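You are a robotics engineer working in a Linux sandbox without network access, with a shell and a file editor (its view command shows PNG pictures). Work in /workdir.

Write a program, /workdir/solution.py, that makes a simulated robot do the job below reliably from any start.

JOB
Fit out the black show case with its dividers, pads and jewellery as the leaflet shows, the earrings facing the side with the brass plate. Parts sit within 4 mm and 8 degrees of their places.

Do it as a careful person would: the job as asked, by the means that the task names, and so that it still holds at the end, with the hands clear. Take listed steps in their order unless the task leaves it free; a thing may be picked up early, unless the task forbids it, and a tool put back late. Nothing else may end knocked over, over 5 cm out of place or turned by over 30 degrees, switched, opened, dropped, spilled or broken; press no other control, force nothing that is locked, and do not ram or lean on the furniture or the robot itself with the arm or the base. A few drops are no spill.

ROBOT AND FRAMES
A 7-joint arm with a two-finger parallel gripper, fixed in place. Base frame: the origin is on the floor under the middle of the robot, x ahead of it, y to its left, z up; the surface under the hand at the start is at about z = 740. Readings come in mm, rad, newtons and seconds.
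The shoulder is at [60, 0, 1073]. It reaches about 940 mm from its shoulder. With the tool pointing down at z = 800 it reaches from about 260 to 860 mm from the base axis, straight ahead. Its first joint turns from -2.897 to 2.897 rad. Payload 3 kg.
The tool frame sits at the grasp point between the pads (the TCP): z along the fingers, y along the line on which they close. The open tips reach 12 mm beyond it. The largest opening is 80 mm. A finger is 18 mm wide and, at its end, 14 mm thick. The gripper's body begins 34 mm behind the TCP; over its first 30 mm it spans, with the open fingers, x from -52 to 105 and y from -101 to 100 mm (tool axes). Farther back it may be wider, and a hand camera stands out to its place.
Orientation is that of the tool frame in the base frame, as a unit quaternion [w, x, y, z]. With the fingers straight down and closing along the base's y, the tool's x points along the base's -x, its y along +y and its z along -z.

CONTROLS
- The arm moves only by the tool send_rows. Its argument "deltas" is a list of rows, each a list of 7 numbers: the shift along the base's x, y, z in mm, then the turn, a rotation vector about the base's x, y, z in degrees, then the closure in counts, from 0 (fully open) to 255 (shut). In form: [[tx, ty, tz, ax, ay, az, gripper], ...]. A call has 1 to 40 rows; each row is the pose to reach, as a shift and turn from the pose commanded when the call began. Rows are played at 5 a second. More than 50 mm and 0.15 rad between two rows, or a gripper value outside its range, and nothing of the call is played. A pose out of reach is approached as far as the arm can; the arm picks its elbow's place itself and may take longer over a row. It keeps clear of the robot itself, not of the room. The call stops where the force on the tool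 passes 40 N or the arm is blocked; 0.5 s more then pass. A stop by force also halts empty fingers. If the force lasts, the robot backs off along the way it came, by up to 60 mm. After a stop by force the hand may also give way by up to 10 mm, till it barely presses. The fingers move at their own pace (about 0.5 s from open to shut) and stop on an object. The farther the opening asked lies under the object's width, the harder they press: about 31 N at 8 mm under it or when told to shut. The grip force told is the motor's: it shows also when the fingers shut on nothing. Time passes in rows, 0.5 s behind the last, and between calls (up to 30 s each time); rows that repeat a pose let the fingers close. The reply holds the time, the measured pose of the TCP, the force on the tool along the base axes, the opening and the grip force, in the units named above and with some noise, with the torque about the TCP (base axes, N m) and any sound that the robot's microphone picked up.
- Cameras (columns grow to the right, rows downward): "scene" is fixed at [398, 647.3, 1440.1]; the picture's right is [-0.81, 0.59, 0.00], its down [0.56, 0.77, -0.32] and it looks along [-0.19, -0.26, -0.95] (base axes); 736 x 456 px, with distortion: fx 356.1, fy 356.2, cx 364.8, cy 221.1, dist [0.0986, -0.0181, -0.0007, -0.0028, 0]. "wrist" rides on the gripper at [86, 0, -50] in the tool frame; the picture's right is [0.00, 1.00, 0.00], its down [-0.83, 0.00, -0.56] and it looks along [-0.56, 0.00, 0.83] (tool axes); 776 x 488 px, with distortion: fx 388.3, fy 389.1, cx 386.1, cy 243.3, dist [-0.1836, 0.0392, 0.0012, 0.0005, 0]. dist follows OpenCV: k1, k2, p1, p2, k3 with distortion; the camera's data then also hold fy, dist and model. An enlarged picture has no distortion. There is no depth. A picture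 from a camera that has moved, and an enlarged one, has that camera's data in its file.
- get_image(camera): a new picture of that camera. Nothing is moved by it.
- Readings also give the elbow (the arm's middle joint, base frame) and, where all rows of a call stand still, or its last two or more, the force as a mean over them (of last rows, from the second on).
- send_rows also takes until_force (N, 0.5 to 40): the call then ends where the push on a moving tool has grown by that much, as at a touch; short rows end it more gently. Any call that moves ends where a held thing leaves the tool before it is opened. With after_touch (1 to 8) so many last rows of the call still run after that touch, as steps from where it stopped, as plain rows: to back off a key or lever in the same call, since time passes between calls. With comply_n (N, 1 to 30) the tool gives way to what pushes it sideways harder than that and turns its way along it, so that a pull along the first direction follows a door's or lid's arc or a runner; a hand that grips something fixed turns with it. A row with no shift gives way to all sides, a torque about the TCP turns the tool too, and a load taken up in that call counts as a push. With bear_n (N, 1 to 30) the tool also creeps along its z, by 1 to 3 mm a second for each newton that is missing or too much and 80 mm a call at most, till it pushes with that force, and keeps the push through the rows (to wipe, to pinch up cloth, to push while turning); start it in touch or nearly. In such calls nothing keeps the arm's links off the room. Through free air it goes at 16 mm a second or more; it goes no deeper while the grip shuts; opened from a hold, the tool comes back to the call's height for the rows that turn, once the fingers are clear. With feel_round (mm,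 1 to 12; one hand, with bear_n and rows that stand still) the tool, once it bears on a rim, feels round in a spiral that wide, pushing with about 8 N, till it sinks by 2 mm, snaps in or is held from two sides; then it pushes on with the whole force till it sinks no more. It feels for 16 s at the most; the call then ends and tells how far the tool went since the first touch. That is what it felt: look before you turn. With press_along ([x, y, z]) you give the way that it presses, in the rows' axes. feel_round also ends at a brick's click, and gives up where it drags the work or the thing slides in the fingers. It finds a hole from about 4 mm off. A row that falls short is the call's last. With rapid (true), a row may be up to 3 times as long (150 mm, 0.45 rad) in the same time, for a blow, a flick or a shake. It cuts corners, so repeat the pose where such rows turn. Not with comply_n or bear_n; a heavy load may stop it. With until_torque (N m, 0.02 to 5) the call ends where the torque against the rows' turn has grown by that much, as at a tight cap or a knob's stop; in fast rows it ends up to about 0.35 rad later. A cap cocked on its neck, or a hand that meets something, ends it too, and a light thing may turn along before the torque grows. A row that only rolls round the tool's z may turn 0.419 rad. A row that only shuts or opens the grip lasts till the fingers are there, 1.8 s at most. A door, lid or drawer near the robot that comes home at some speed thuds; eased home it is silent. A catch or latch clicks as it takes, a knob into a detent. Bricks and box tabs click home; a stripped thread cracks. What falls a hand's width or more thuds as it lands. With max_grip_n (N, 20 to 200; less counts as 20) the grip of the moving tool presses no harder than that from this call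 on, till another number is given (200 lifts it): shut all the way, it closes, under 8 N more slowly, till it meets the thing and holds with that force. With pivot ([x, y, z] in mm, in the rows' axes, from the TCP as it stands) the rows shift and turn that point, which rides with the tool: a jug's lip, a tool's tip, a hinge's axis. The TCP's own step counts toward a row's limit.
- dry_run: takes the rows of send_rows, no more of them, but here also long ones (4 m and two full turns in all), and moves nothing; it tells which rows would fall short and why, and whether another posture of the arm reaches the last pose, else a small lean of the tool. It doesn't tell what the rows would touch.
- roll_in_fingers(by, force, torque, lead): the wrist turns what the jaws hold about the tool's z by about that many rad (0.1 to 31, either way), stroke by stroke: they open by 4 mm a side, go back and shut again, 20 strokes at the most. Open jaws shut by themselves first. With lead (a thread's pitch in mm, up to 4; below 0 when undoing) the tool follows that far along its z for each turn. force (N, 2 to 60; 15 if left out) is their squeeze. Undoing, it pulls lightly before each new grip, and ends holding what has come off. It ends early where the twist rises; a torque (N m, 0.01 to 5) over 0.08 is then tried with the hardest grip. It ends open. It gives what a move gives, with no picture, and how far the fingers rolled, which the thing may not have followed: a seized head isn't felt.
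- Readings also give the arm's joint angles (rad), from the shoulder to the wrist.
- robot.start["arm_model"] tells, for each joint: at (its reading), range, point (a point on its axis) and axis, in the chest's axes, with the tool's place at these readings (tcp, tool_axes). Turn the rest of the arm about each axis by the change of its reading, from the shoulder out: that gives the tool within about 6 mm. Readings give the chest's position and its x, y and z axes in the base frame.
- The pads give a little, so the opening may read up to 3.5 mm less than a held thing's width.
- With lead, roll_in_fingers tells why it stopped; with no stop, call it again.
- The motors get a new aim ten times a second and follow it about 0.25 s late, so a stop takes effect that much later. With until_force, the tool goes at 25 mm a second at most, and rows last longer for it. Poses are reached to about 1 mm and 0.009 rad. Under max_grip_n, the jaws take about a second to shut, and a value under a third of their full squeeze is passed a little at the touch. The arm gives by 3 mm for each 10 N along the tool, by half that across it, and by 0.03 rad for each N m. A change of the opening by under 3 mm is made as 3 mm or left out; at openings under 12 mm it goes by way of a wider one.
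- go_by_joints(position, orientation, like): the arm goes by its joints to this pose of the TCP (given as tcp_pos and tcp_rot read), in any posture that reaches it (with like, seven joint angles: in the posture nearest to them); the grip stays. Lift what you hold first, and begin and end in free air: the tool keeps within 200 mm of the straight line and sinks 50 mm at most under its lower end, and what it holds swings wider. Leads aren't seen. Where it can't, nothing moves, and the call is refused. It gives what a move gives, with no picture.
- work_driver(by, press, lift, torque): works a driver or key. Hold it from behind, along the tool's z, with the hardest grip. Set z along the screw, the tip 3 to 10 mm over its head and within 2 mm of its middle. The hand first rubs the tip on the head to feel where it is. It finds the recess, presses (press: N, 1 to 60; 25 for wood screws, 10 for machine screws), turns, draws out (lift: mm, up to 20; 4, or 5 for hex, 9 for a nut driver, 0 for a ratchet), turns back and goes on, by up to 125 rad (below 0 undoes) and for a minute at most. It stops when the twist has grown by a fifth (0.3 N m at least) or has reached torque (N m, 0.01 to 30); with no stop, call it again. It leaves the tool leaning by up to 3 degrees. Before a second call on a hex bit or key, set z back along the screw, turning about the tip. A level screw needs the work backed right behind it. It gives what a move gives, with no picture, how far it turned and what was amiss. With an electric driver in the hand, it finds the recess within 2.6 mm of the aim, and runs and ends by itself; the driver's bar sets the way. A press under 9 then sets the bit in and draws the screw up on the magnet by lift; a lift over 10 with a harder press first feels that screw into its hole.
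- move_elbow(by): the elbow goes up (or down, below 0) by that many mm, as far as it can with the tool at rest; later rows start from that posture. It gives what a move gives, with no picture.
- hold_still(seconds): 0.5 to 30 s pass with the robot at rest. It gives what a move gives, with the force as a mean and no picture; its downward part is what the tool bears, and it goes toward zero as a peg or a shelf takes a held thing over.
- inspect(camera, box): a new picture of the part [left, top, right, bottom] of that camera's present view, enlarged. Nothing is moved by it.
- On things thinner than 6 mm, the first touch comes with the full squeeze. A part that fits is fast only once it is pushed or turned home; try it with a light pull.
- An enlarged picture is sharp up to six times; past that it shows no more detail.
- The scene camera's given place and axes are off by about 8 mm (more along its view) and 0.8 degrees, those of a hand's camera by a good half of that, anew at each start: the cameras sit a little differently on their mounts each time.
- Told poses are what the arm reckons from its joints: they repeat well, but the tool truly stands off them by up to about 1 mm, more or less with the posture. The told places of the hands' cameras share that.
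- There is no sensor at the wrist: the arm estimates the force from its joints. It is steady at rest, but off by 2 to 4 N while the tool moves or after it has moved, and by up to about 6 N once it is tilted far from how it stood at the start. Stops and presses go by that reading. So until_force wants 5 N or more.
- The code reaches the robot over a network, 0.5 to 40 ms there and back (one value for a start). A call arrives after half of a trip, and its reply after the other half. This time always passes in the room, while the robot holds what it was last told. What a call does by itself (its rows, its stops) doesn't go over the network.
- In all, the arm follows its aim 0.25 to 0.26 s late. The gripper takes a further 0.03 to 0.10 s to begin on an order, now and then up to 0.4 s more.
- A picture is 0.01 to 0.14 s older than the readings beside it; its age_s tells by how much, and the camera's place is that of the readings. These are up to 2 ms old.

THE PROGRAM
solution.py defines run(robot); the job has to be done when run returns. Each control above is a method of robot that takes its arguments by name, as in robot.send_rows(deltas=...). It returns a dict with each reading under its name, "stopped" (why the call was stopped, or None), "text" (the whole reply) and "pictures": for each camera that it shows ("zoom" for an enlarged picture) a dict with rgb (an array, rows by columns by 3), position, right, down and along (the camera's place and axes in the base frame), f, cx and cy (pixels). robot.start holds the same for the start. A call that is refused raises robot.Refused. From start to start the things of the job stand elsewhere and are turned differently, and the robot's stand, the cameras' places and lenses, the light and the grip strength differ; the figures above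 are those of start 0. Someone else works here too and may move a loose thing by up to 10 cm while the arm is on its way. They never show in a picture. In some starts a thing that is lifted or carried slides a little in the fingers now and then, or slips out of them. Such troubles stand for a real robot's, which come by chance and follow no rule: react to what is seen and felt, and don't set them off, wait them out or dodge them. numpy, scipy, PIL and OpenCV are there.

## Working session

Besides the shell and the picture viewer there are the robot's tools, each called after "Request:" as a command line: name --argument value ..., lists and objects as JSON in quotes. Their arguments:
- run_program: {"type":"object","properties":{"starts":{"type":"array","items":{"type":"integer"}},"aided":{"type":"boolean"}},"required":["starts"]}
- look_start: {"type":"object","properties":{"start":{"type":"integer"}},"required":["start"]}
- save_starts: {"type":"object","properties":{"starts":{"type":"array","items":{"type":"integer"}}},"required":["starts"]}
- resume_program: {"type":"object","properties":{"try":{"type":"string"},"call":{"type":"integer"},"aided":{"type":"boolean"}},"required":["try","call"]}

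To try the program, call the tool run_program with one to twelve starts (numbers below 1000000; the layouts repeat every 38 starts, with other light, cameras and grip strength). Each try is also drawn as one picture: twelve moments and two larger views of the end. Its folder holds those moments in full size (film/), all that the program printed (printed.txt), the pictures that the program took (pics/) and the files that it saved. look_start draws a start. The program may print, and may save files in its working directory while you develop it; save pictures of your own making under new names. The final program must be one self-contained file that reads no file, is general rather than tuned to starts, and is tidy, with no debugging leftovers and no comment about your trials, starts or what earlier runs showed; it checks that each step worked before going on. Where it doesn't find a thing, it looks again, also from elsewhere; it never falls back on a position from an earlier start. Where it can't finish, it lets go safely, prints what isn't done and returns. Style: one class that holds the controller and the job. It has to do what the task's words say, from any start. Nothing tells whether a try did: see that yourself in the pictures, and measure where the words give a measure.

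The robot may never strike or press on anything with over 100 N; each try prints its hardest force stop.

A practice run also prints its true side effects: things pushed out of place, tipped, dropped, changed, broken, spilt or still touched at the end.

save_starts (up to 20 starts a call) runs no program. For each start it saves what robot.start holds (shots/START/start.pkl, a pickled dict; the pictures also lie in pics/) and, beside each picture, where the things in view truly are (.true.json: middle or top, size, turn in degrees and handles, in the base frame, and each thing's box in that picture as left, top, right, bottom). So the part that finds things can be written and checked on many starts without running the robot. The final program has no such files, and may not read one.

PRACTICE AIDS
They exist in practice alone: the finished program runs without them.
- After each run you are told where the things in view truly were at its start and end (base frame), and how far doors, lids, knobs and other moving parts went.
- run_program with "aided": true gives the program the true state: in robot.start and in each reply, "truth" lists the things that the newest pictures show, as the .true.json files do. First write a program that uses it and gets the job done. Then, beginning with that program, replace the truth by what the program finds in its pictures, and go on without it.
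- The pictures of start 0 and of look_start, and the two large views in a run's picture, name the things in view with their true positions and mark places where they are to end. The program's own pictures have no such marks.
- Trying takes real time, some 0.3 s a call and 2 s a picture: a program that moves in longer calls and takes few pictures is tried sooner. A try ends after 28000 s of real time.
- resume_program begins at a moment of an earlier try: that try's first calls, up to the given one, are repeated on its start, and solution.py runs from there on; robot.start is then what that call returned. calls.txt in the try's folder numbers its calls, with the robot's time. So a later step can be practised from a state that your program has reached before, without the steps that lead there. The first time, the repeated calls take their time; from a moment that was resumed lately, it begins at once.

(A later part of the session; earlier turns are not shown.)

```bash
cd /workdir; cat src/d_find.py
```

```text
    # ------------------------------------------------------------ finding things

    def set_case(self, pose):
        self.case.pose = flat(*pose[:2, 3], self.table_z + BOARD_HEIGHT, heading(pose[:3, 0]))
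        for part in self.parts:
            if part.seat is not None:
                part.pose = self.case.pose @ part.seat

    def sweep_for_case(self):
        """Looks along the table until the case shows clearly."""
        first, best = np.clip(self.facing, -0.2, 0.8), (None, 0.0)
        for side in first + np.array([0, -0.8, 0.8, -1.6, 1.6]):
            target = turn(UP * side) @ (560, 0, TABLE_Z + 30)
            view = self.view_of(target, 470, [side], (25, 32, 40))
            if view is not None:
                best = max(best, find_case(view), key=lambda fit: fit[1])
                if best[1] > 0.75:
                    break
        return levelled(best[0]) if best[1] > 0.55 else None

    def measure_case(self):
        """Finds the case and the camera's true place on the hand. Returns the pictures it took."""
        case = self.sweep_for_case()
        if case is None:
            return None
        outward = heading(case[:3, 3] - self.shoulder)
        skew = (heading(case[:3, 0]) - outward + np.pi / 4) % (np.pi / 2) - np.pi / 4
        self.facing, self.middle = outward + (skew if abs(skew) < 25 * DEG else 0), case[:3, 3]
        # Until it is found, the leaflet is taken to stand close behind the case.
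        self.leaflet.pose = flat(*case[:2, 3], TABLE_Z, self.facing - np.pi / 2) @ flat(0, 225, 0)
        near = [self.view_of(carry(case, (0, 0, CASE_HEIGHT)), 250, self.facing + np.array(yaws) * DEG, slants)
                for yaws, slants in (((-90, -75, -60), (25, 34)), ((0,), (48, 54, 60)),
                                     ((90, 75), (25, 34)), ((170, 150, 130), (15, 5, 0)))]
        near, overhead = [view for view in near if view is not None], self.survey(SURVEY)
        if len(near) < 2 or len(overhead) < 2:
            return None
        sightings = [find_case(view, [case])[0] for view in (*near, overhead[0])]
        mount, case, support = calibrate(near + overhead, sightings, self.told_mount)
        if support < 0.7:
            return None
        self.mount, self.case.pose, self.table_z = mount, case, case[2, 3] - BOARD_HEIGHT
        for view in near + overhead:
            view.camera = view.tool @ mount
        return near, overhead

    def find_plate(self, views):
        """Turns the case's axes so that the brass plate is at -y."""
        plate = np.array([(x, -CASE_OUTER[1] - 0.6, z) for x, z in product(range(-20, 21, 4), (12, 15, 18))])
        sides = [self.case.pose, self.case.pose @ flat(0, 0, 0, np.pi)]
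        for more in (None, *sides):
            if more is not None:
                yaws = heading(more[:3, 1]) + np.array([0, 25, -25, 50, -50]) * DEG
                view = self.view_of(carry(more, (0, -CASE_OUTER[1], 24)), 150, yaws, (45, 35, 25, 15))
                views = [] if view is None else [view]
            for side in sides:
                facing = [view for view in views if unit(carry(inverse(side), view.camera[:3, 3]) - plate[0])[1] < -0.2]
                colours = colours_at(facing, carry(side, plate), self.solids())
                if len(colours) > 10 and np.median(tint(colours, "brass")) > 0.5:
                    self.case.pose = side
                    return True
        return False

    def survey(self, places):
        """Pictures from above these places, given from where the case first stood."""
        frame = flat(*self.middle, self.facing - np.pi / 2)
        views = [self.view_of(carry(frame, (x, y, 0)), 400, [self.facing], range(22, 60, 4), self.things)
                 for x, y in places]
        return [view for view in views if view is not None]

    def spot(self, views):
        """Seeks all the missing things in the pictures, the large ones first."""
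        finders = {"board": self.find_board, "leaflet": self.find_leaflet, "long": self.find_divider,
                   "short": self.find_divider, "card": self.find_card}
        missing = [item for item in self.things if item.pose is None and item is not self.held]
        for item in sorted(missing, key=lambda item: {"bangle": 1, "ring": 2}.get(item.form.kind, 0)):
            if views and (item is self.board or self.board.pose is not None):
                item.pose = finders.get(item.form.kind, self.find_loose)(item, views)

    def blockers(self, item):
        return self.solids([item, self.board], 0.3)

    def find_board(self, item, views):
        places = [place for view in views
                  for place in search(view, BOARD, self.table_z, item.colour, 1, self.blockers(item))]
        pose, support = best_fit(views, BOARD, [pose for _, pose in places], (8, 8, 0.3, 0.001, 0.001, 0.02),
                                 (8, 4, 2), self.blockers(item), draws=500)
        return alike(BOARD, pose, flat(0, 0, 0, self.facing - np.pi / 2)) if support > 0.42 else None

    def find_leaflet(self, item, views):
        pose = self.board.pose @ flat(0, BOARD.half[1] + 140, 0)
        for spread, reaches in (((90, 50, 0.5, 0.001, 0.001, 0.3), (32, 16, 8, 4, 2)),
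                                ((20, 12, 1, 0.005, 0.001, 0.05), (12, 8, 4, 2))):
            pose, support = best_fit(views, LEAFLET, [pose], spread, reaches, self.blockers(item), draws=4000)
        return pose if support > 0.45 else None

    def find_divider(self, item, views):
        if self.divider_holder.pose is None:
            return None
        slots = [self.divider_holder.pose @ flat(0, y, 5) for y in (-35, 0, 35)]
        slots = [slot for slot in slots if self.is_free(item, slot)]
        if not slots:
            return None
        pose, support = best_fit(views, item.form, slots, (15, 3, 1, 0.02, 0.003, 0.03), (6, 4, 2),
                                 self.blockers(item), draws=800)
        return pose if support > 0.45 and self.coloured(item, pose, views) else None

    def find_card(self, item, views):
        if self.card_holder.pose is None:
            return None
        head = np.array([(x, 0, z) for x, z in product(range(-22, 23, 4), (52, 56, 60))])
        upright = alike(CARD_HOLDER, self.card_holder.pose, self.board.pose) @ flat(0, 0, 4)
        starts = [upright @ pose_of((x, 0, 0), turn([lean, 0, 0]))
                  for x, lean in product(range(-110, 111, 4), (0.09, -0.09))]
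        start = max(starts, key=lambda pose: tint(colours_at(views, carry(pose, head)), item.colour).sum())
        pose, support = best_fit(views, CARD, [start], (4, 1, 1, 0.08, 0.01, 0.02), (6, 4, 2), self.blockers(item))
        if support < 0.4 or not self.coloured(item, pose, views):
            return None
        # Earrings on the side in view hide much of the card's own colour.
        body = colours_at(views, carry(pose, head * (0.8, 1, 2) - 82 * UP), self.blockers(item))
        bare = len(body) > 10 and tint(body, item.colour).mean() > 0.85
        front_in_view = carry(inverse(pose), views[0].camera[:3, 3])[1] < 0
        return pose @ flat(0, 0, 0, np.pi if bare == front_in_view else 0)

    def find_loose(self, item, views):
        """Tries the most likely places of a thing that lies on the board or near it."""
        form, places, tried = item.form, [], []
        for view in views:
            if form.kind not in view.places:
                view.places[form.kind] = search(view, form, self.table_z + BOARD_HEIGHT,
                                                item.colour if form.turns else None, 6, self.blockers(item))
            places += view.places[form.kind]
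        for _, pose in sorted(places, key=lambda place: -place[0]):
            near_board = (np.abs((inverse(self.board.pose) @ pose)[:2, 3]) < BOARD.half + 160).all()
            if (len(tried) < 4 and near_board and self.is_free(item, pose)
                    and all(np.linalg.norm(pose[:2, 3] - other) > 6 for other in tried)):
                tried.append(pose[:2, 3])
                doubt = 15 if form is CARD_HOLDER else 5
                pose, support = max((self.settle(item, pose @ flat(0, 0, 0, yaw), views, doubt)
                                     for yaw in ((0, np.pi / 2) if form is CREAM else (0,))), key=lambda fit: fit[1])
                if support > 0.35 and self.coloured(item, pose, views):
                    return pose
        return None

    def is_free(self, item, pose):
        """Whether a thing's middle could be there, beside the others that are known."""
        others = [other for other in self.parts + [self.card_holder] if other is not item and other.pose is not None]
        return all((np.abs(carry(inverse(other.pose), pose[:3, 3])[:2]) > other.form.half + 3).any()
                   for other in others)

    def coloured(self, item, pose, views):
        """Whether the pictures show the thing's own colour there."""
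        form = item.form
        if form is CARD:
            points = np.array([(x, 0, z) for x, z in product(range(-20, 21, 4), (53, 59))])
        elif form.turns:
            points = form.outline[:, :3] * (*np.maximum(1 - 5 / form.half, 0), 1)
        else:
            rim, bore = np.split(form.outline[:, :3], 2)
            points = np.vstack([(rim + bore) / 2, bore - 3 * UP])
        colours = colours_at(views, carry(pose, points), self.blockers(item))
        if len(colours) < 5:
            return False
        if form.turns:
            return tint(colours, item.colour).mean() > 0.3
        return item.colour == max(("gold", "silver"), key=lambda metal: tint(colours, metal).mean())

    def resting(self, form, pose):
        """The ways a shape may lie near a pose: on the board, on the table or aslant on the step."""
        board = self.board.pose
        local = carry(inverse(board) @ pose, (0, 0, form.height / 2))[:2]
        axis = (np.abs(local) - BOARD.half).argmax()
        beyond, outward = abs(local[axis]) - BOARD.half[axis], board[:3, axis] * np.sign(local[axis])
        yaw = heading(pose[:3, 0])
        radius = np.abs(outward @ turn(UP * yaw))[:2] @ form.half if form.turns else form.half[0]
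        ways = [(BOARD_HEIGHT, 0.0)] * int(beyond < 8) + [(0.0, 0.0)] * int(beyond > radius - 8)
        if -8 < beyond < radius + 10:
            ways += [(BOARD_HEIGHT / k, np.arcsin(BOARD_HEIGHT / (k * radius))) for k in (1.25, 1.7)]
        middle = carry(pose, (0, 0, form.height / 2))[:2]
        poses = []
        for height, slope in ways:
            axes = turn(np.cross(UP, outward) * slope) @ turn(UP * yaw)
            poses.append(pose_of((*(middle - axes[:2, 2] * form.height / 2), self.table_z + height), axes))
        return poses

    def settle(self, item, pose, views, doubt):
        """Fits a loose thing that lies within about doubt of a pose."""
        form, fits = item.form, []
        twist_doubt = min(doubt, 4) / form.half.max() if form.turns else 1e-3
        for start in self.resting(form, pose):
            level = tilt_of(start) < 0.01
            sway = 0.004 if level else 0.3 * tilt_of(start)
            fit, support = best_fit(views, form, [start], (doubt, doubt, 0.5 if level else 2, sway, sway, twist_doubt),
                                    (8, 4, 2), self.blockers(item), draws=1000 if level else 3000)
            fits.append((fit, support + 0.03 * level))
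        return max(fits, key=lambda fit: fit[1])

    def take_stock(self, places):
        """Finds the loose things anew; what doesn't show stays where it was thought to be."""
        views = self.survey(places)
        loose = [item for item in self.things[3:] if item.seat is None and item is not self.held]
        former = [item.pose for item in loose]
        for item in loose:
            item.pose = None
        self.spot(views)
        for item, pose in zip(loose, former):
            if item.pose is None and pose is not None and self.is_free(item, pose):
                item.pose = pose

    def seek(self, item, last=None):
        """Looks for a missing thing: where it last was, all over the board, then round the board."""
        if last is not None:
            view = self.view_of(last[:3, 3], 380, [self.facing], range(22, 60, 4), self.things)
            self.spot([] if view is None else [view])
        if item.pose is None:
            self.take_stock(SURVEY)
        if item.pose is None:
            self.spot(self.survey(WIDER_SURVEY))
        return item.pose is not None

    def lose(self, item):
        """Forgets where a thing is; with a divider or a card, its holder is in doubt too."""
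        for holder, forms in ((self.divider_holder, (LONG, SHORT)), (self.card_holder, (CARD,))):
            if item is holder or any(item.form is form for form in forms):
                for other in self.things:
                    if other is holder or other.seat is None and any(other.form is form for form in forms):
                        other.pose = None
        item.pose = item.seat = None

    def close_view(self, item):
        """A picture of a thing from near by; dividers and cards are seen from their sides."""
        form = item.form
        yaws = self.facing + np.array([0, -30, 30, -60, 60, 90]) * DEG
        slants = (30, 38, 46, 54, 62, 20)
        if form.half[1] < 3:
            across = heading(alike(LONG, item.pose, flat(0, 0, 0, self.facing - np.pi / 2))[:3, 1])
            yaws, slants = across + np.array([0, -25, 25, 180, -50, 50]) * DEG, (46, 54, 62, 38, 30)
        return self.view_of(carry(item.pose, (0, 0, form.height / 2)), 150 + 1.1 * form.half.max(), yaws, slants,
                            [item] if item.seat is None else self.things)

    def refit(self, item, views, doubt):
        """Measures a thing anew and tells whether it is still about where it was."""
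        form = item.form
        if form.half[1] < 3:
            spread = (doubt, doubt / 2, 1, 0.05, 0.005, doubt / 2 / form.half[0])
            pose, support = best_fit(views, form, [item.pose], spread, (8, 4, 2), self.blockers(item))
        else:
            pose, support = self.settle(item, item.pose, views, doubt)
        if support < 0.45 or not self.coloured(item, pose, views[:1]):
            return False
        item.pose = pose
        return True

    def examine(self, item):
        """Measures a thing from near by, seeking it anew if it has gone. Returns the picture."""
        last = None
        for _ in range(3):
            if item.pose is None and not self.seek(item, last):
                return None
            view = self.close_view(item)
            if view is not None and self.refit(item, [view], 4):
                return view
            last = item.pose
            self.lose(item)
        return None

    def held_solids(self, view):
        return [placed(solid, view.tool @ self.hold, 1.0) for solid in self.held.form.solids] if self.held else []

    def refit_case(self, view, doubt):
        """Measures the case, with the dividers that are in it: its pose as this view shows it."""
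        dividers = [part for part in self.parts if part.seat is not None and part.form.half[1] == 2]
        form = joined(CASE, [(part.form, part.seat) for part in dividers])
        blockers = self.solids([self.case, self.board, *dividers], 0.5) + self.held_solids(view)
        pose, support = best_fit([view], form, [self.case.pose], (doubt, doubt, 0.5, 0.001, 0.001, doubt / 130),
                                 (4 + doubt, 4, 2), blockers, draws=int(400 * doubt))
        if support < 0.5:
            return None
        self.set_case(pose)
        return pose

    def seek_case(self):
        """Finds the case again after it has been moved."""
        for shift in (0, -150, 150):
            target = carry(self.case.pose, (shift, 0, CASE_HEIGHT))
            view = self.view_of(target, 400, [self.facing], range(22, 60, 4), self.things)
            if view is not None:
                pose, support = find_case(view, [self.case.pose], self.held_solids(view))
                if support > 0.5:
                    self.set_case(alike(CASE, pose, self.case.pose))
                    return self.refit_case(view, 4) is not None
        return False
```

```bash
cd /workdir; cat src/e_job.py
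```

```text
    # ------------------------------------------------------------ choosing a grip

    def stance(self, item):
        """The pose in which the jaws take a thing: they set a leaning card or divider upright."""
        return levelled(item.pose) if item.form.half[1] < 3 else item.pose

    def strain(self, pose):
        """What it costs the arm to work at a pose."""
        if not (self.in_reach(pose) and self.in_reach(shifted(pose, 70 * UP))):
            return np.inf
        lean, yaw = self.lean_and_yaw(pose)
        return ((np.linalg.norm(lean) / (16 * DEG)) ** 2 + max(0.0, self.stretch(pose) - 685) ** 2 / 300
                + 0.1 * abs(yaw - heading(pose[:3, 3] - self.shoulder) - 0.5) ** 2)

    def squeeze(self, pose, opening, without):
        """What it costs that the hand comes near other things on its way down to a pose."""
        way = [shifted(pose, height * UP) for height in (0, 4, 22, 45)]
        fingers = finger_points(opening)
        floor, beside = self.room(way[:1], fingers, without), self.room(way[1:], fingers, without)
        body = self.room(way, HAND_BODY, without) if floor > 0.6 and beside > 1.5 else 0
        return max(0.0, 5.5 - beside) ** 2 / 3 + max(0.0, 16 - body) ** 2 / 25 if body > 6 else np.inf

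    def plan(self, item, goals, step=None, along=()):
        """The best grip that serves both where a thing is and at one of the goals.

        With a step, the goals are its seat in the case. along names what moves with the thing.
        """
        known, stance, options = {}, self.stance(item), []

        def rated(rate, pose, *more):
            key = (rate.__name__, (np.round(pose, 3) + 0.0).tobytes(), more[:1])
            if key not in known:
                known[key] = rate(pose, *more)
            return known[key]

        for grip, goal in product(GRIPS[item.form.kind], goals):
            drop = max(step.drop, grip.drop) if step else 0.0
            take, put = stance @ grip.pose, shifted(goal, drop * UP) @ grip.pose
            cost = grip.cost + rated(self.strain, take) + rated(self.strain, put)
            if cost < np.inf:
                options.append(SimpleNamespace(cost=cost + 0.1 * (2 - take[:3, 0] @ put[:3, 0]), grip=grip,
                                               goal=goal, drop=drop, take=take, put=put))
        plans = []
        for plan in sorted(options, key=lambda option: option.cost):
            if len(plans) > 3 and plan.cost > min(other.cost for other in plans) + 1:
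                break
            width = plan.grip.width
            extra, plan.opening = min((rated(self.squeeze, plan.take, width + 2 * play, [item]) + 1.5 - play / 4,
                                       width + 2 * play) for play in (6, 3.5))
            if extra < np.inf:
                plan.cost += extra + rated(self.squeeze, plan.put, width + 5, [item, *along])
                plan.opening += 8 * (item.form is CARD)
                plans += [plan] * int(plan.cost < np.inf)
        for plan in sorted(plans, key=lambda plan: plan.cost)[:12]:
            high_take, high_put = shifted(plan.take, 70 * UP), shifted(plan.put, 70 * UP)
            if self.reaches(high_take, plan.take, high_take, high_put, plan.put):
                return plan
        return None

    # ------------------------------------------------------------ taking and putting

    def take(self, item, plan, view):
        """Grips a thing that the view has just shown."""
        self.open_to(plan.opening)
        if not self.travel(shifted(plan.take, 42 * UP)):
            return False
        near = self.look()
        if not (self.is_there(item, near) and self.refit(item, [view, near], 1.5)):
            return False
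        if not self.move(self.stance(item) @ plan.grip.pose, 5, until_force=7):
            self.rise(45)
            self.take_stock(SURVEY)
            return False
        self.open_to(0)
        if not self.grips(plan):
            self.let_go(plan.opening)
            return False
        self.held = item
        self.hold = self.gripped = inverse(plan.grip.pose)
        return True

    def grips(self, plan):
        """Whether the jaws stand as far apart as the thing is wide."""
        return max(plan.grip.width - 5, 0.4) < self.opening < plan.grip.width + 3.5

    def is_there(self, item, view):
        spread = (1.5, 1.5, 1.5, 0.02, 0.02, 0.02)
        return fit_pose([view], item.form, item.pose, spread, (6, 4, 2), self.blockers(item))[1] > 0.4

    def let_go(self, opening):
        """Opens a little and goes straight up."""
        if self.held:
            self.held.pose, self.held = self.tool @ self.hold, None
        self.open_to(opening)
        self.rise(45)

    def refit_held(self, view):
        """Measures how the thing sits in the fingers and tells whether it is still there."""
        form = self.held.form
        spin = 0.05 if form.turns == 4 else 0.01
        (pose, support), slid = (
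            best_fit([view], form, [view.tool @ self.gripped], spread, (8, 4, 2), (), view.tool, draws)
            for spread, draws in (((1.5, 0.6, 1.2, 0.012, 0.03, spin), 1000), ((7, 1, 7, 0.02, 0.25, 4 * spin), 6000)))
        self.dev("held", support, slid[1], inverse(view.tool) @ pose @ inverse(self.gripped), inverse(view.tool) @ slid[0] @ inverse(self.gripped))
        if slid[1] > max(support + 0.05, 0.45):
            pose, support = slid
            self.gripped = inverse(view.tool) @ pose
        if support > 0.4:
            self.hold = inverse(view.tool) @ pose
        return support > 0.4

    def refit_base(self, view, step, doubt):
        """Measures what a part goes into or onto, and returns the pose of the part's seat."""
        case, height = self.refit_case(view, doubt), step.seat[2, 3] - CASE_FLOOR
        if not height:
            return None if case is None else case @ step.seat
        pad = next(part for part in self.parts if part.seat is not None and part.form.half[0] == PAD_HALF
                   and np.hypot(*(part.seat - step.seat)[:2, 3]) < 10)
        pose, support = fit_pose([view], pad.form, pad.pose, (0.7, 0.7, 0.5, 0.003, 0.003, 0.01), (4, 3, 2),
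                                 self.blockers(pad) + self.held_solids(view))
        self.dev("pad", support, (inverse(pad.pose) @ pose)[:3, 3])
        if support < 0.45 and case is None:
            return None
        return alike(pad.form, pose if support > 0.45 else pad.pose, self.case.pose) @ flat(0, 0, height)

    def line_up(self, step, spin):
        """Brings the held part to just above the mouth of its seat, measuring both together."""
        item, height, lags = self.held, step.mouth + 4, [np.zeros(6)]
        corners = np.array([(x, y, 0) for x, y in product(*zip(-item.form.half, item.form.half))])
        if not self.travel(shifted(self.case.pose @ step.seat @ spin, (height + 32) * UP) @ inverse(self.hold)):
            return None
        for attempt in range(9):
            view = self.look()
            if not self.refit_held(view):
                return None
            seat = self.refit_base(view, step, 4 if attempt == 0 else 1)
            if seat is None:
                self.seek_case()
                return None
            now = view.tool @ self.hold
            wanted = shifted(levelled(seat @ spin), height * UP)
            if not item.form.turns:
                wanted = alike(item.form, wanted, now)
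            miss = carry(wanted, corners) - carry(now, corners)
            self.dev("miss", (miss @ wanted[:3, :3])[[0, 3]])
            if np.abs(miss[:, :2]).max() < step.play + 0.04 * attempt and np.abs(miss[:, 2]).max() < 1.5:
                break
            # The joints stick: come in the same way each time, and allow for how far the arm lags.
            lag = inverse(view.tool) @ self.aim
            lags += [np.r_[lag[:3, 3], turn_vector(lag)]] * bool(attempt)
            aim = wanted @ inverse(self.hold) @ twist(np.mean(lags, 0))
            aside = pose_of(aim[:3, 3] + turn(UP * heading(aim[:3, 3])) @ (1.5, 2.5, 5), turn(UP * 0.03) @ aim[:3, :3])
            if not self.follow(self.between(self.aim, aside, 10) + [aside] + [shifted(aim, k * UP) for k in (3, 1.5, 0)]):
                return None
        return seat

    def insert(self, step, plan, seat):
        """Lowers the lined-up part to its seat; where it catches, it is tried a little to each side."""
        def height():
            return (self.tool @ self.hold)[2, 3] - seat[2, 3]

        start, top, end = self.aim, height(), plan.drop or -2.0
        for nudge in (None, None, (0.8, 0), (-0.8, 0), (0, 0.8), (0, -0.8), (0.8, 0.8), (-0.8, -0.8),
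                      (0.8, -0.8), (-0.8, 0.8)):
            levels, line = [height()], shifted(start, seat[:3, :2] @ (nudge or (0, 0)))
            if nudge:
                self.follow([shifted(self.aim, 3 * UP), *[shifted(line, (levels[0] + 3 - top) * UP)] * 2])
                levels = [levels[0] + 2, levels[0] + 1]
            while levels[-1] > end:
                free = end + 5 < levels[-1] < step.mouth - 3 and step.form is not SHORT
                levels.append(max(levels[-1] - (3 if free else 1.2), end))
            self.follow([shifted(line, (level - top) * UP) for level in levels], until_force=6)
            self.dev("insert", nudge, height(), self.force)
            if not self.grips(plan):
                return False
            if height() < plan.drop + 3:
                return True
        self.move(start, 3)
        return False

    def put_in(self, step, plan):
        """Carries the held part to its seat and leaves it there."""
        spin = inverse(self.case.pose @ step.seat) @ plan.goal
        self.rise(14, 3)
        for _ in range(4):
            seat = self.line_up(step, spin) if self.grips(plan) else None
            if seat is not None and self.insert(step, plan, seat):
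                self.let_go(plan.grip.width + 5)
                return True
        self.put_down(plan, plan.take)
        return False

    def put_down(self, plan, pose):
        """Sets the held thing down with the tool at a pose; one that has slipped out is lost."""
        item = self.held
        if self.grips(plan) and self.travel(shifted(pose, 25 * UP)):
            self.move(shifted(pose, -UP), 3, until_force=6)
        held = self.grips(plan)
        self.let_go(plan.opening)
        if not held:
            self.slipped(item)
        return held

    def slipped(self, item):
        raise RuntimeError("slipped " + item.name)

    def check_seat(self, item, step):
        """Looks at a part that has been put in, and notes its seat if it sits there."""
        goal = alike(item.form, self.case.pose @ step.seat, item.pose)
        item.pose, item.seat = goal, inverse(self.case.pose) @ goal
        view, item.seat = self.close_view(item), None
        if view is None or self.refit_case(view, 3) is None and not self.seek_case():
            return False
        goal = alike(item.form, self.case.pose @ step.seat, goal)
        tips = np.minimum(2 / item.form.half[::-1], 0.05)
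        item.pose, support = best_fit([view], item.form, [goal], (1, 1, 2, *tips, 0.02), (6, 4, 2), self.blockers(item))
        middle = (0, 0, item.form.height / 2)
        shift = np.linalg.norm(carry(item.pose, middle) - carry(goal, middle))
        angle = np.linalg.norm(turn_vector(inverse(goal) @ alike(item.form, item.pose, goal)))
        self.dev("seat", carry(inverse(goal), carry(item.pose, middle)) - middle, angle / DEG, support)
        if support < 0.4 or shift > 3.5 or angle > 7 * DEG:
            return False
        item.seat = inverse(self.case.pose) @ goal
        return True

    # ------------------------------------------------------------ getting at awkward things

    def slide_card_holder(self, shifts):
        """Slides the card holder, with its cards, to the first that can be done of these shifts from its home."""
        holder = self.card_holder
        for _ in range(3):
            view = self.examine(holder)
            if view is None:
                return False
            home = holder.pose if self.holder_home is None else alike(CARD_HOLDER, self.holder_home, holder.pose)
            cards = [part for part in self.parts if part.form is CARD and part.seat is None and part.pose is not None]
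            goals = [shifted(home, shift) for shift in shifts]
            plans = (self.plan(holder, [goal], along=cards) for goal in goals if self.is_clear(holder, goal, cards))
            plan = next(filter(None, plans), None)
            if plan is None:
                return False
            if self.take(holder, plan, view):
                self.holder_home, start = home, self.tool
                self.move(plan.put, 8, until_force=12)
                for card in cards:
                    card.pose = self.tool @ inverse(start) @ card.pose
                self.let_go(plan.opening)
                if np.linalg.norm((holder.pose - plan.goal)[:2, 3]) < 8:
                    return self.examine(holder) is not None
        return False

    def is_clear(self, item, pose, along=()):
        """Whether a thing has room to stand at a pose."""
        points = carry(pose, skin((*-item.form.half, 4), (*item.form.half, 8), 8))
        return gap(points, self.solids([item, self.board, *along])) > 8

    def bring_nearer(self, item, view):
        """Moves a part that no grip serves to an easier place; a card goes with its holder."""
        if item.form is CARD:
            return self.slide_card_holder([-way * self.board.pose[:3, 1] for way in (140, 100, 60)])
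        places = [self.board.pose @ flat(x, y, BOARD_HEIGHT) for x, y in product((-260, -150, 150, 260), (-90, 0))]
        goals = [place @ flat(0, 0, 0, yaw * DEG) for place in places if self.is_clear(item, place)
                 for yaw in range(0, 360, 90)]
        plan = self.plan(item, goals)
        if plan is not None and self.take(item, plan, view):
            self.rise(14, 3)
            self.put_down(plan, plan.put)
        return plan is not None

    # ------------------------------------------------------------ the job

    def choose(self, step):
        """The nearest of the loose parts that suit a step."""
        parts = [part for part in self.parts
                 if part.form is step.form and part.colour == step.colour and part.seat is None]
        return min(parts, key=lambda part: np.inf if part.pose is None
                   else np.hypot(*(part.pose[:3, 3] - self.shoulder)[:2]))

    def goals(self, step):
        count = step.form.turns or len(ALL_ROUND)
        return [self.case.pose @ step.seat @ flat(0, 0, 0, 2 * np.pi * k / count) for k in range(count)]

    def fit_part(self, step):
        item, may_move = self.choose(step), True
        for _ in range(6):
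            view = self.examine(item)
            if view is None:
                return False
            plan = self.plan(item, self.goals(step), step)
            if may_move and (plan is None or item.form is CARD and plan.cost > 6):
                may_move = False
                self.bring_nearer(item, view)
            elif plan is None:
                return False
            elif self.take(item, plan, view) and self.put_in(step, plan):
                if self.check_seat(item, step):
                    return True
                raise RuntimeError("not seated")
        return False

    def prepare(self):
        """Finds the case, its front and the things round it."""
        for _ in range(3):
            views = self.measure_case()
            if views:
                guess, self.leaflet.pose = self.leaflet.pose, None
                self.spot(views[1])
                self.leaflet.pose = guess if self.leaflet.pose is None else self.leaflet.pose
                if self.board.pose is not None and self.find_plate(views[0] + views[1]):
                    return True
        return False

    def do_job(self, first=0):
        for step in STEPS[first:]:
            if not self.fit_part(step):
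                return False
        if self.holder_home is not None:
            self.slide_card_holder([np.zeros(3)])
        return True
```

```bash
cd /workdir; cat w/build.py w/dev.py w/main.py w/ed.py w/lib.py w/show.py w/world.py w/t13.py w/t16.py
```

```text
import sys,glob,pickle,base64,argparse
a=argparse.ArgumentParser(); a.add_argument('--resume',nargs=2); a.add_argument('--loud',default='examine plan take line_up insert check_seat'); a.add_argument('--main',default='w/main.py'); a.add_argument('--final',action='store_true'); a.add_argument('-v',type=int,default=1); a.add_argument('--nokeep',action='store_true')
a=a.parse_args()
src=''.join(open(f).read() for f in sorted(glob.glob('/workdir/src/*.py')))
if not a.final:
    res=None
    if a.resume:
        L=pickle.load(open(f'/workdir/runs/{a.resume[0]}/log.pkl','rb')); i=int(a.resume[1]); n,st=L['steps'][i]
        res=(n,i,base64.b64encode(pickle.dumps(st)).decode(),base64.b64encode(pickle.dumps(L['start'])).decode()); print('resume',a.resume[0],'call',n)
    src+=f'\nRESUME={res!r}\nLOUD={a.loud!r}\nVERBOSE={a.v}\nKEEP={not a.nokeep}\n'+open('/workdir/w/dev.py').read()+open('/workdir/'+a.main).read()
compile(src,'solution.py','exec'); open('/workdir/solution.py','w').write(src)


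# ======== development harness
import pickle,base64,time,traceback
np.set_printoptions(precision=2,suppress=True,linewidth=200)
_F=open('dev.txt','w',buffering=1); say=print
def print(*a,**k): say(*a,file=_F)
class Counting:
    def __init__(s,robot,n0): s.r=robot; s.start=robot.start; s.Refused=robot.Refused; s.n=n0; s.t=robot.start.get('t',0); s.pic=0; s.truth=robot.start.get('truth')
    def __getattr__(s,k):
        f=getattr(s.r,k)
        def g(**kw):
            s.n+=1; r=f(**kw); s.t=r.get('t',s.t)
            if k=='get_image': s.pic+=1; s.truth=r.get('truth')
            if k=='send_rows' and (r['stopped'] or 'out of reach' in r['text']): print('   ! call',s.n,str(r['stopped']).replace('the force on the tool changed by as much as was asked; the commanded pose now lies on the row\'s line, as far along as the tool got','touch'),'F',r['force'],'open',r['grip_width'],'' if r['stopped'] else r['text'][:300])
            if k=='send_rows' and ('sound' in r['text'] or 'thud' in r['text'] or 'click' in r['text']): print('   ! sound',s.n,[l for l in r['text'].split('\n') if 'sound' in l or 'thud' in l or 'click' in l])
            if k=='dry_run' and 'fall short' in r['text'] and VERBOSE>1: print('   dry',r['text'][:200])
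            return r
        return g
def state_of(s):
    return dict(mount=s.mount,told=s.told_mount,aim=s.aim,grip=s.grip,table_z=s.table_z,middle=s.middle,facing=s.facing,poses=[(x.pose,x.seat) for x in s.things],held=None if s.held is None else [x is s.held for x in s.things].index(True),hold=s.hold,gripped=s.gripped,home=s.holder_home)
def set_state(s,d):
    s.mount,s.told_mount,s.aim,s.grip,s.table_z,s.middle,s.facing,s.hold,s.holder_home=[d[k] for k in 'mount told aim grip table_z middle facing hold home'.split()]
    for x,(p,q) in zip(s.things,d['poses']): x.pose,x.seat=p,q
    s.gripped=d.get('gripped'); s.held=None if d['held'] is None else s.things[d['held']]
def brief(x):
    if isinstance(x,SimpleNamespace):
        if hasattr(x,'name'): return x.name
        if hasattr(x,'image'): return 'view%d'%x.n
        if hasattr(x,'mouth'): return '%s/%s'%(x.form.kind,x.colour)
        if hasattr(x,'take'): return 'plan(c%.1f lean %.0f/%.0f yaw %.0f/%.0f open %.0f%s)'%(x.cost,tilt_of(x.take@pose_of(axes=TOOL_DOWN))/DEG,tilt_of(x.put@pose_of(axes=TOOL_DOWN))/DEG,heading(-x.take[:3,0])/DEG,heading(-x.put[:3,0])/DEG,x.opening,' drop%.0f'%x.drop*(x.drop>0))
        return 'ns'
    if isinstance(x,np.ndarray) and x.shape==(4,4): return 'P(%.1f %.1f %.1f y%.2f t%.1f)'%(*x[:3,3],heading(x[:3,0])/DEG,tilt_of(x)/DEG)
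    if isinstance(x,(list,tuple)): return '['+','.join(brief(y) for y in x[:4])+']'
    if isinstance(x,(float,np.floating)): return '%.3g'%x
    return str(x)
def run(robot):
    R=Counting(robot,RESUME[0] if RESUME else 0)
    if RESUME:
        R.start=dict(pickle.loads(base64.b64decode(RESUME[3])),**{k:robot.start[k] for k in ('tcp_pos','tcp_rot','force','grip_width','stopped')})
    s=ShowCaseFitter(R); LOG={'views':[],'fits':[],'steps':{}}; t0=time.time(); sup=[]
    if RESUME: set_state(s,pickle.loads(base64.b64decode(RESUME[2])))
    look=s.look
    def lk():
        v=look(); v.n=len(LOG['views']); LOG['views'].append(dict(call=R.n,truth=R.truth,state=state_of(s),jpg=cv2.imencode('.jpg',(v.image[...,::-1]*255+.5).astype(np.uint8),[cv2.IMWRITE_JPEG_QUALITY,97,cv2.IMWRITE_JPEG_SAMPLING_FACTOR,cv2.IMWRITE_JPEG_SAMPLING_FACTOR_444])[1] if KEEP else None,**{k:getattr(v,k) for k in ('tool','camera','focal','centre','dist','fingers')})); return v
    s.look=lk
    bf=globals()['best_fit']
    def bfit(views,form,*a,**k):
        r=bf(views,form,*a,**k); LOG['fits'].append(([v.n for v in views],form.kind,r[0],r[1])); sup.append('%s:%.2f'%(form.kind[:4],r[1])); return r
    globals()['best_fit']=bfit
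    def wrap(name,always):
        f=getattr(s,name)
        def g(*a,**k):
            if name=='fit_part':
                i=[x is a[0] for x in STEPS].index(True); LOG['steps'].setdefault(i,(R.n,state_of(s))); print('== step',i,brief(a[0]),'call',R.n,'t %.0f real %.0f'%(R.t,time.time()-t0))
            n=len(sup); r=f(*a,**k)
            if always or r is None or r is False:
                extra=''
                if name=='refit_held': extra=brief(pose_of(axes=TOOL_DOWN)@s.hold)
                if name=='take': extra='open %.1f'%s.opening
                if name=='insert': extra='F %s'%s.force
                print('  ',name,*[brief(x) for x in a if not isinstance(x,list)][:2],'->',brief(r),' '.join(sup[n:][-6:]),extra,'v%d'%(len(LOG['views'])-1))
            return r
        g.__name__=name; setattr(s,name,g)
    for name in LOUD.split():
        if hasattr(s,name): wrap(name,True)
    for name in 'fit_part travel view_of refit refit_case refit_held refit_base is_there examine seek seek_case take plan line_up'.split():
        if name not in LOUD.split(): wrap(name,False)
    s.dev=lambda *a: print('     ',*[brief(x) if not (isinstance(x,np.ndarray) and x.shape!=(4,4)) else str(x.ravel()) for x in a])
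    try: main(s,RESUME[1] if RESUME else None)
    except Exception as e: traceback.print_exc(file=_F); say('EXC',repr(e))
    finally:
        print('end t %.0f real %.0f'%(R.t,time.time()-t0)); say('seated',sum(p.seat is not None for p in s.parts),'real %.0f'%(time.time()-t0))
        LOG['start']={k:(v if k!='pictures' else {'wrist':{a:b for a,b in v['wrist'].items() if a!='rgb'}}) for k,v in R.start.items() if k not in ('text','truth')}
        pickle.dump(LOG,open('log.pkl','wb'))
def main(s,first):
    if first is None:
        print('prepare',s.prepare(),[x.name for x in s.things if x.pose is None])
    try: s.do_job(first or 0)
    except RuntimeError:
        p=s.tool[:3,3].copy(); p[2]=760
        s.view_of(p,300,[s.facing],range(22,60,4),s.things); s.survey(SURVEY); raise
def sub(path,a,b,n=1):
    path='/workdir/src/'+{'a':'a_geometry.py','b':'b_vision.py','c':'c_arm.py','d':'d_find.py','e':'e_job.py'}.get(path,path)
    s=open(path).read(); assert s.count(a)>=1,(path,a); open(path,'w').write(s.replace(a,b) if n==0 else s.replace(a,b,n))
def method(path,name,text):
    import re
    path='/workdir/src/'+{'a':'a_geometry.py','b':'b_vision.py','c':'c_arm.py','d':'d_find.py','e':'e_job.py'}.get(path,path)
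    s=open(path).read(); m=re.search(r'^( *)def %s\('%name,s,re.M); ind=m.group(1)
    e=re.compile(r'\n\n+(?= {0,%d}\S)'%len(ind)).search(s,m.end())
    end=e.start()+1 if e else len(s)
    open(path,'w').write(s[:m.start()]+(text.strip('\n')+'\n' if text.strip() else '')+s[end+(0 if text.strip() else 1):])
import pickle,sys,numpy as np
_src=''.join(open('/workdir/src/'+f).read() for f in sorted(__import__('os').listdir('/workdir/src')) if f.endswith('.py'))
exec(compile(_src,'/workdir/w/_all.py','exec'),globals())
open('/workdir/w/_all.py','w').write(_src)
sys.path.insert(0,'/workdir/w')
from mont import mont
np.set_printoptions(precision=2,suppress=True,linewidth=170)
def load(path):
    d=pickle.load(open(path,'rb'))
    for v in d['views'].values(): v.image=v.image.astype(np.float32)/255; v.places={}; v.field=edge_field(v.image,.8)
    return d
def bgr(view): return np.ascontiguousarray((view.image[...,::-1]*255).clip(0,255).astype(np.uint8))
def draw(view,items,scale=2,blockers=(),up=True,crop=None):
    im=cv2.resize(bgr(view),None,fx=scale,fy=scale,interpolation=cv2.INTER_CUBIC)
    allp=[]
    for it in items:
        form,pose=it[:2]; col=it[2] if len(it)>2 else (0,255,0)
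        e=visible_edges(view,form,pose,blockers)
        if not len(e): continue
        px=(project(view,carry(inverse(view.camera)@pose,e[:,:3]))+.5)*scale-.5; allp.append(px)
        for p in px: cv2.circle(im,(int(round(p[0]*16)),int(round(p[1]*16))),14,col,-1,cv2.LINE_AA,4)
    if crop and allp:
        a=np.vstack(allp); c=(a.min(0)+a.max(0))/2; h=max((a.max(0)-a.min(0)).max()/2+crop*scale,20)
        im=cv2.getRectSubPix(im,(int(2*h),int(2*h)),(float(c[0]),float(c[1])))
    return np.ascontiguousarray(im[::-1,::-1]) if up else im
def loadc(s):
    import glob
    p=sorted(glob.glob(f'/workdir/runs/01[01]_start{s}/data.pkl'))[-1]
    d=load(p); m,cs=pickle.load(open(p.replace('data','cal'),'rb'))
    for v in d['views'].values(): v.camera=v.tool@m
    if np.cos(heading(cs[:3,1])-heading(cs[:3,3]))<0: cs=cs@flat(0,0,0,np.pi)
    d['cal']=m; d['case']=cs
    return d
SETS=(13,17,38,41,42,44,49,54,60,62,64,70)
class FakeRobot:
    class Refused(Exception): pass
    def __init__(s): s.start=pickle.load(open('/workdir/shots/0/start.pkl','rb'))
    def dry_run(s,**k): return {'text':'every row is in reach'}
def fitter(d):
    f=ShowCaseFitter(FakeRobot()); f.mount=d['cal']; f.case.pose=d['case']; f.table_z=d['case'][2,3]-9; f.facing=heading(d['case'][:3,1]); return f
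def compare(f,T):
    o=''
    for it in f.things:
        if it.pose is None: o+=' MISSING:'+it.name; continue
        c=carry(it.pose,(0,0,it.form.height/2)); key={'long':'long','short':'short','cream':'cream','blue':'blue','red':'red '}.get(it.form.kind,it.form.kind)
        ts=[t for t in T if key in t['name'].replace('earring','') and (it.form.turns in(2,4) or it.colour in t['name'])]
        if not ts or it in f.things[:5]: continue
        t=min(ts,key=lambda t:np.linalg.norm(c-t['centre'])); e=c-t['centre']+[0,0,.7]
        dy=(heading(it.pose[:3,0])/DEG-t['yaw']); m=360/it.form.turns if it.form.turns else 1e-9; dy=(dy+m/2)%m-m/2
        dt=tilt_of(it.pose)/DEG-t['tilt']
        if np.linalg.norm(e)>1.8 or abs(dy)>1.5 or abs(dt)>2.5: o+=' [%s %s y%.1f t%.0f/%d]'%(it.name,e.round(1),dy,tilt_of(it.pose)/DEG,t['tilt'])
    return o
def ortho(view,frame,half,step):
    u,v=np.meshgrid(*[np.arange(-h,h+step/2,step) for h in half])
    c=sample(view.image,project(view,carry(inverse(view.camera)@frame,np.stack([u,v,0*u],-1))),cv2.INTER_CUBIC)
    return np.ascontiguousarray((c[::-1,:,::-1]*255).clip(0,255).astype(np.uint8))
def grid(im,half,step,every=10):
    for t in range(-int(half[0])//every*every,int(half[0])+1,every):
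        x=int((t+half[0])/step); cv2.line(im,(x,0),(x,8 if t%50 else 20),(0,255,255)); cv2.line(im,(x,im.shape[0]-(8 if t%50 else 20)),(x,im.shape[0]),(0,255,255))
    for t in range(-int(half[1])//every*every,int(half[1])+1,every):
        y=int((half[1]-t)/step); cv2.line(im,(0,y),(8 if t%50 else 20,y),(0,255,255)); cv2.line(im,(im.shape[1]-(8 if t%50 else 20),y),(im.shape[1],y),(0,255,255))
    return im
FORMS={f.kind:f for f in (CASE,LONG,SHORT,CREAM,BLUE,RED,RING,BANGLE,CARD,DIVIDER_HOLDER,CARD_HOLDER,BOARD,LEAFLET)}
class Log:
    def __init__(s,run):
        s.d=pickle.load(open(f'/workdir/runs/{run}/log.pkl','rb')); s.c={}
    def view(s,n):
        if n not in s.c:
            r=s.d['views'][n]; im=cv2.imdecode(r['jpg'],1)[...,::-1].astype(np.float32)/255
            s.c[n]=SimpleNamespace(image=im,field=edge_field(im,.8),places={},n=n,**{k:r[k] for k in ('tool','camera','focal','centre','dist','fingers')})
        return s.c[n]
    def fits(s,n): return [(FORMS[k],p,su) for vs,k,p,su in s.d['fits'] if vs[-1]==n]
    def fitter(s,n):
        f=ShowCaseFitter(FakeRobot()); d=s.d['views'][n]['state']
        f.mount,f.told_mount,f.aim,f.grip,f.table_z,f.middle,f.facing,f.hold,f.holder_home=[d[k] for k in 'mount told aim grip table_z middle facing hold home'.split()]
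        for x,(p,q) in zip(f.things,d['poses']): x.pose,x.seat=p,q
        f.held=None if d['held'] is None else f.things[d['held']]; f.tool=s.d['views'][n]['tool']; f.dev=lambda *a:None; f.gripped=d.get('gripped')
        return f
    def show(s,n,scale=1,crop=None,kinds=None):
        cols=[(0,255,0),(0,0,255),(255,255,0),(255,0,255)]
        F=[f for f in s.fits(n) if kinds is None or f[0].kind in kinds]
        return draw(s.view(n),[(f,p,cols[i%4]) for i,(f,p,su) in enumerate(F)],scale,crop=crop)
import sys; sys.path.insert(0,'/workdir/w')
from lib import *
L=Log(sys.argv[1]); ns=[int(x) for x in sys.argv[2].split(',')]; cols=int(sys.argv[3]) if len(sys.argv)>3 else 2; w=int(sys.argv[4]) if len(sys.argv)>4 else 776
mont([L.show(n,1) for n in ns],'/workdir/w/m.png',cols,w,ns)
from lib import *
from tr import truth
def world(i):
    T=truth(i); f=ShowCaseFitter(FakeRobot()); f.dev=lambda *a:None
    c=[t for t in T if 'case' in t['name']][0]; case=flat(*c['centre'][:2],749,c['yaw']*DEG); f.case.pose=case
    b=case if np.cos(heading(case[:3,1])-heading(case[:3,3]))>0 else case@flat(0,0,0,np.pi)
    f.board.pose=b@flat(0,-65,-9); f.facing=heading(b[:3,1]); f.middle=case[:3,3]
    f.leaflet.pose=b@flat(0,205,-9); f.divider_holder.pose=f.board.pose@flat(0,-110,9); f.card_holder.pose=f.board.pose@flat(280,115,9)
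    used=[]
    for it in f.parts:
        key={'red':'drum'}.get(it.form.kind,it.form.kind)
        ts=[t for t in T if key in t['name'].replace('earring','') and (it.form.turns in(2,4) or it.colour in t['name']) and not any(t is u for u in used)]
        if not ts: print('  (no truth for',it.name,')'); continue
        t=ts[0]; used.append(t); p=flat(*t['centre'][:2],t['centre'][2]-it.form.height/2,t['yaw']*DEG)
        if t['tilt']>5.5 and it.form.half[1]>3:
            ws=f.resting(it.form,p); p=min(ws,key=lambda w:abs(tilt_of(w)/DEG-t['tilt']))
            ax=unit(np.cross(UP,p[:3,2])); R=turn(ax*t['tilt']*DEG)@turn(UP*t['yaw']*DEG); p=pose_of(np.array(t['centre'])-R[:,2]*it.form.height/2,R)
        it.pose=p
    return f
import sys,time; sys.path.insert(0,'/workdir/w')
from world import *
for i in map(int,sys.argv[1:]):
    f=world(i); o=''; t0=time.time()
    for st in STEPS:
        it=f.choose(st)
        if it.pose is None: continue
        p=f.plan(it,f.goals(st),st); r=np.hypot(*(it.pose[:3,3]-f.shoulder)[:2])
        if p is None: o+=' [%s NONE r%.0f t%.0f]'%(it.name,r,tilt_of(it.pose)/DEG)
        elif p.cost>4: o+=' [%s c%.0f r%.0f %.0f/%.0f]'%(it.name,p.cost,r,np.arccos(-p.take[2,2])/DEG,np.arccos(-p.put[2,2])/DEG)
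        it.seat=st.seat if p is None else inverse(f.case.pose)@p.goal; it.pose=f.case.pose@it.seat
    print(i,'case r%.0f'%np.hypot(*(f.case.pose[:3,3]-f.shoulder)[:2]),o,'%.0fs'%(time.time()-t0),flush=True)
import sys; sys.path.insert(0,'/workdir/w')
from lib import *
for run in sys.argv[1:]:
    L=Log(run); ref=None; o=[]
    for n,r in enumerate(L.d['views'][:28]):
        st=r['state']
        if st['held'] is None:
            if ref is not None: print(run,f.held.name,(pose_of(axes=TOOL_DOWN)@ref)[:3,3],'\n   '+'\n   '.join(o)); o=[]
            ref=None; continue
        if ref is None: ref=st['hold']
        f=L.fitter(n); v=L.view(n); row=''
        for sp in ((1.5,.6,1.5,.012,.0375,.01),(6,1,6,.02,.15,.02)):
            p,su=best_fit([v],f.held.form,[v.tool@ref],sp,(8,4,2),(),v.tool,1500)
            d=inverse(v.tool)@p@inverse(ref)
            row+=' | %s %s %.2f'%(d[:3,3],turn_vector(d)/DEG,su)
        o.append(row)
    if o: print(run,f.held.name,'\n   '+'\n   '.join(o))
```

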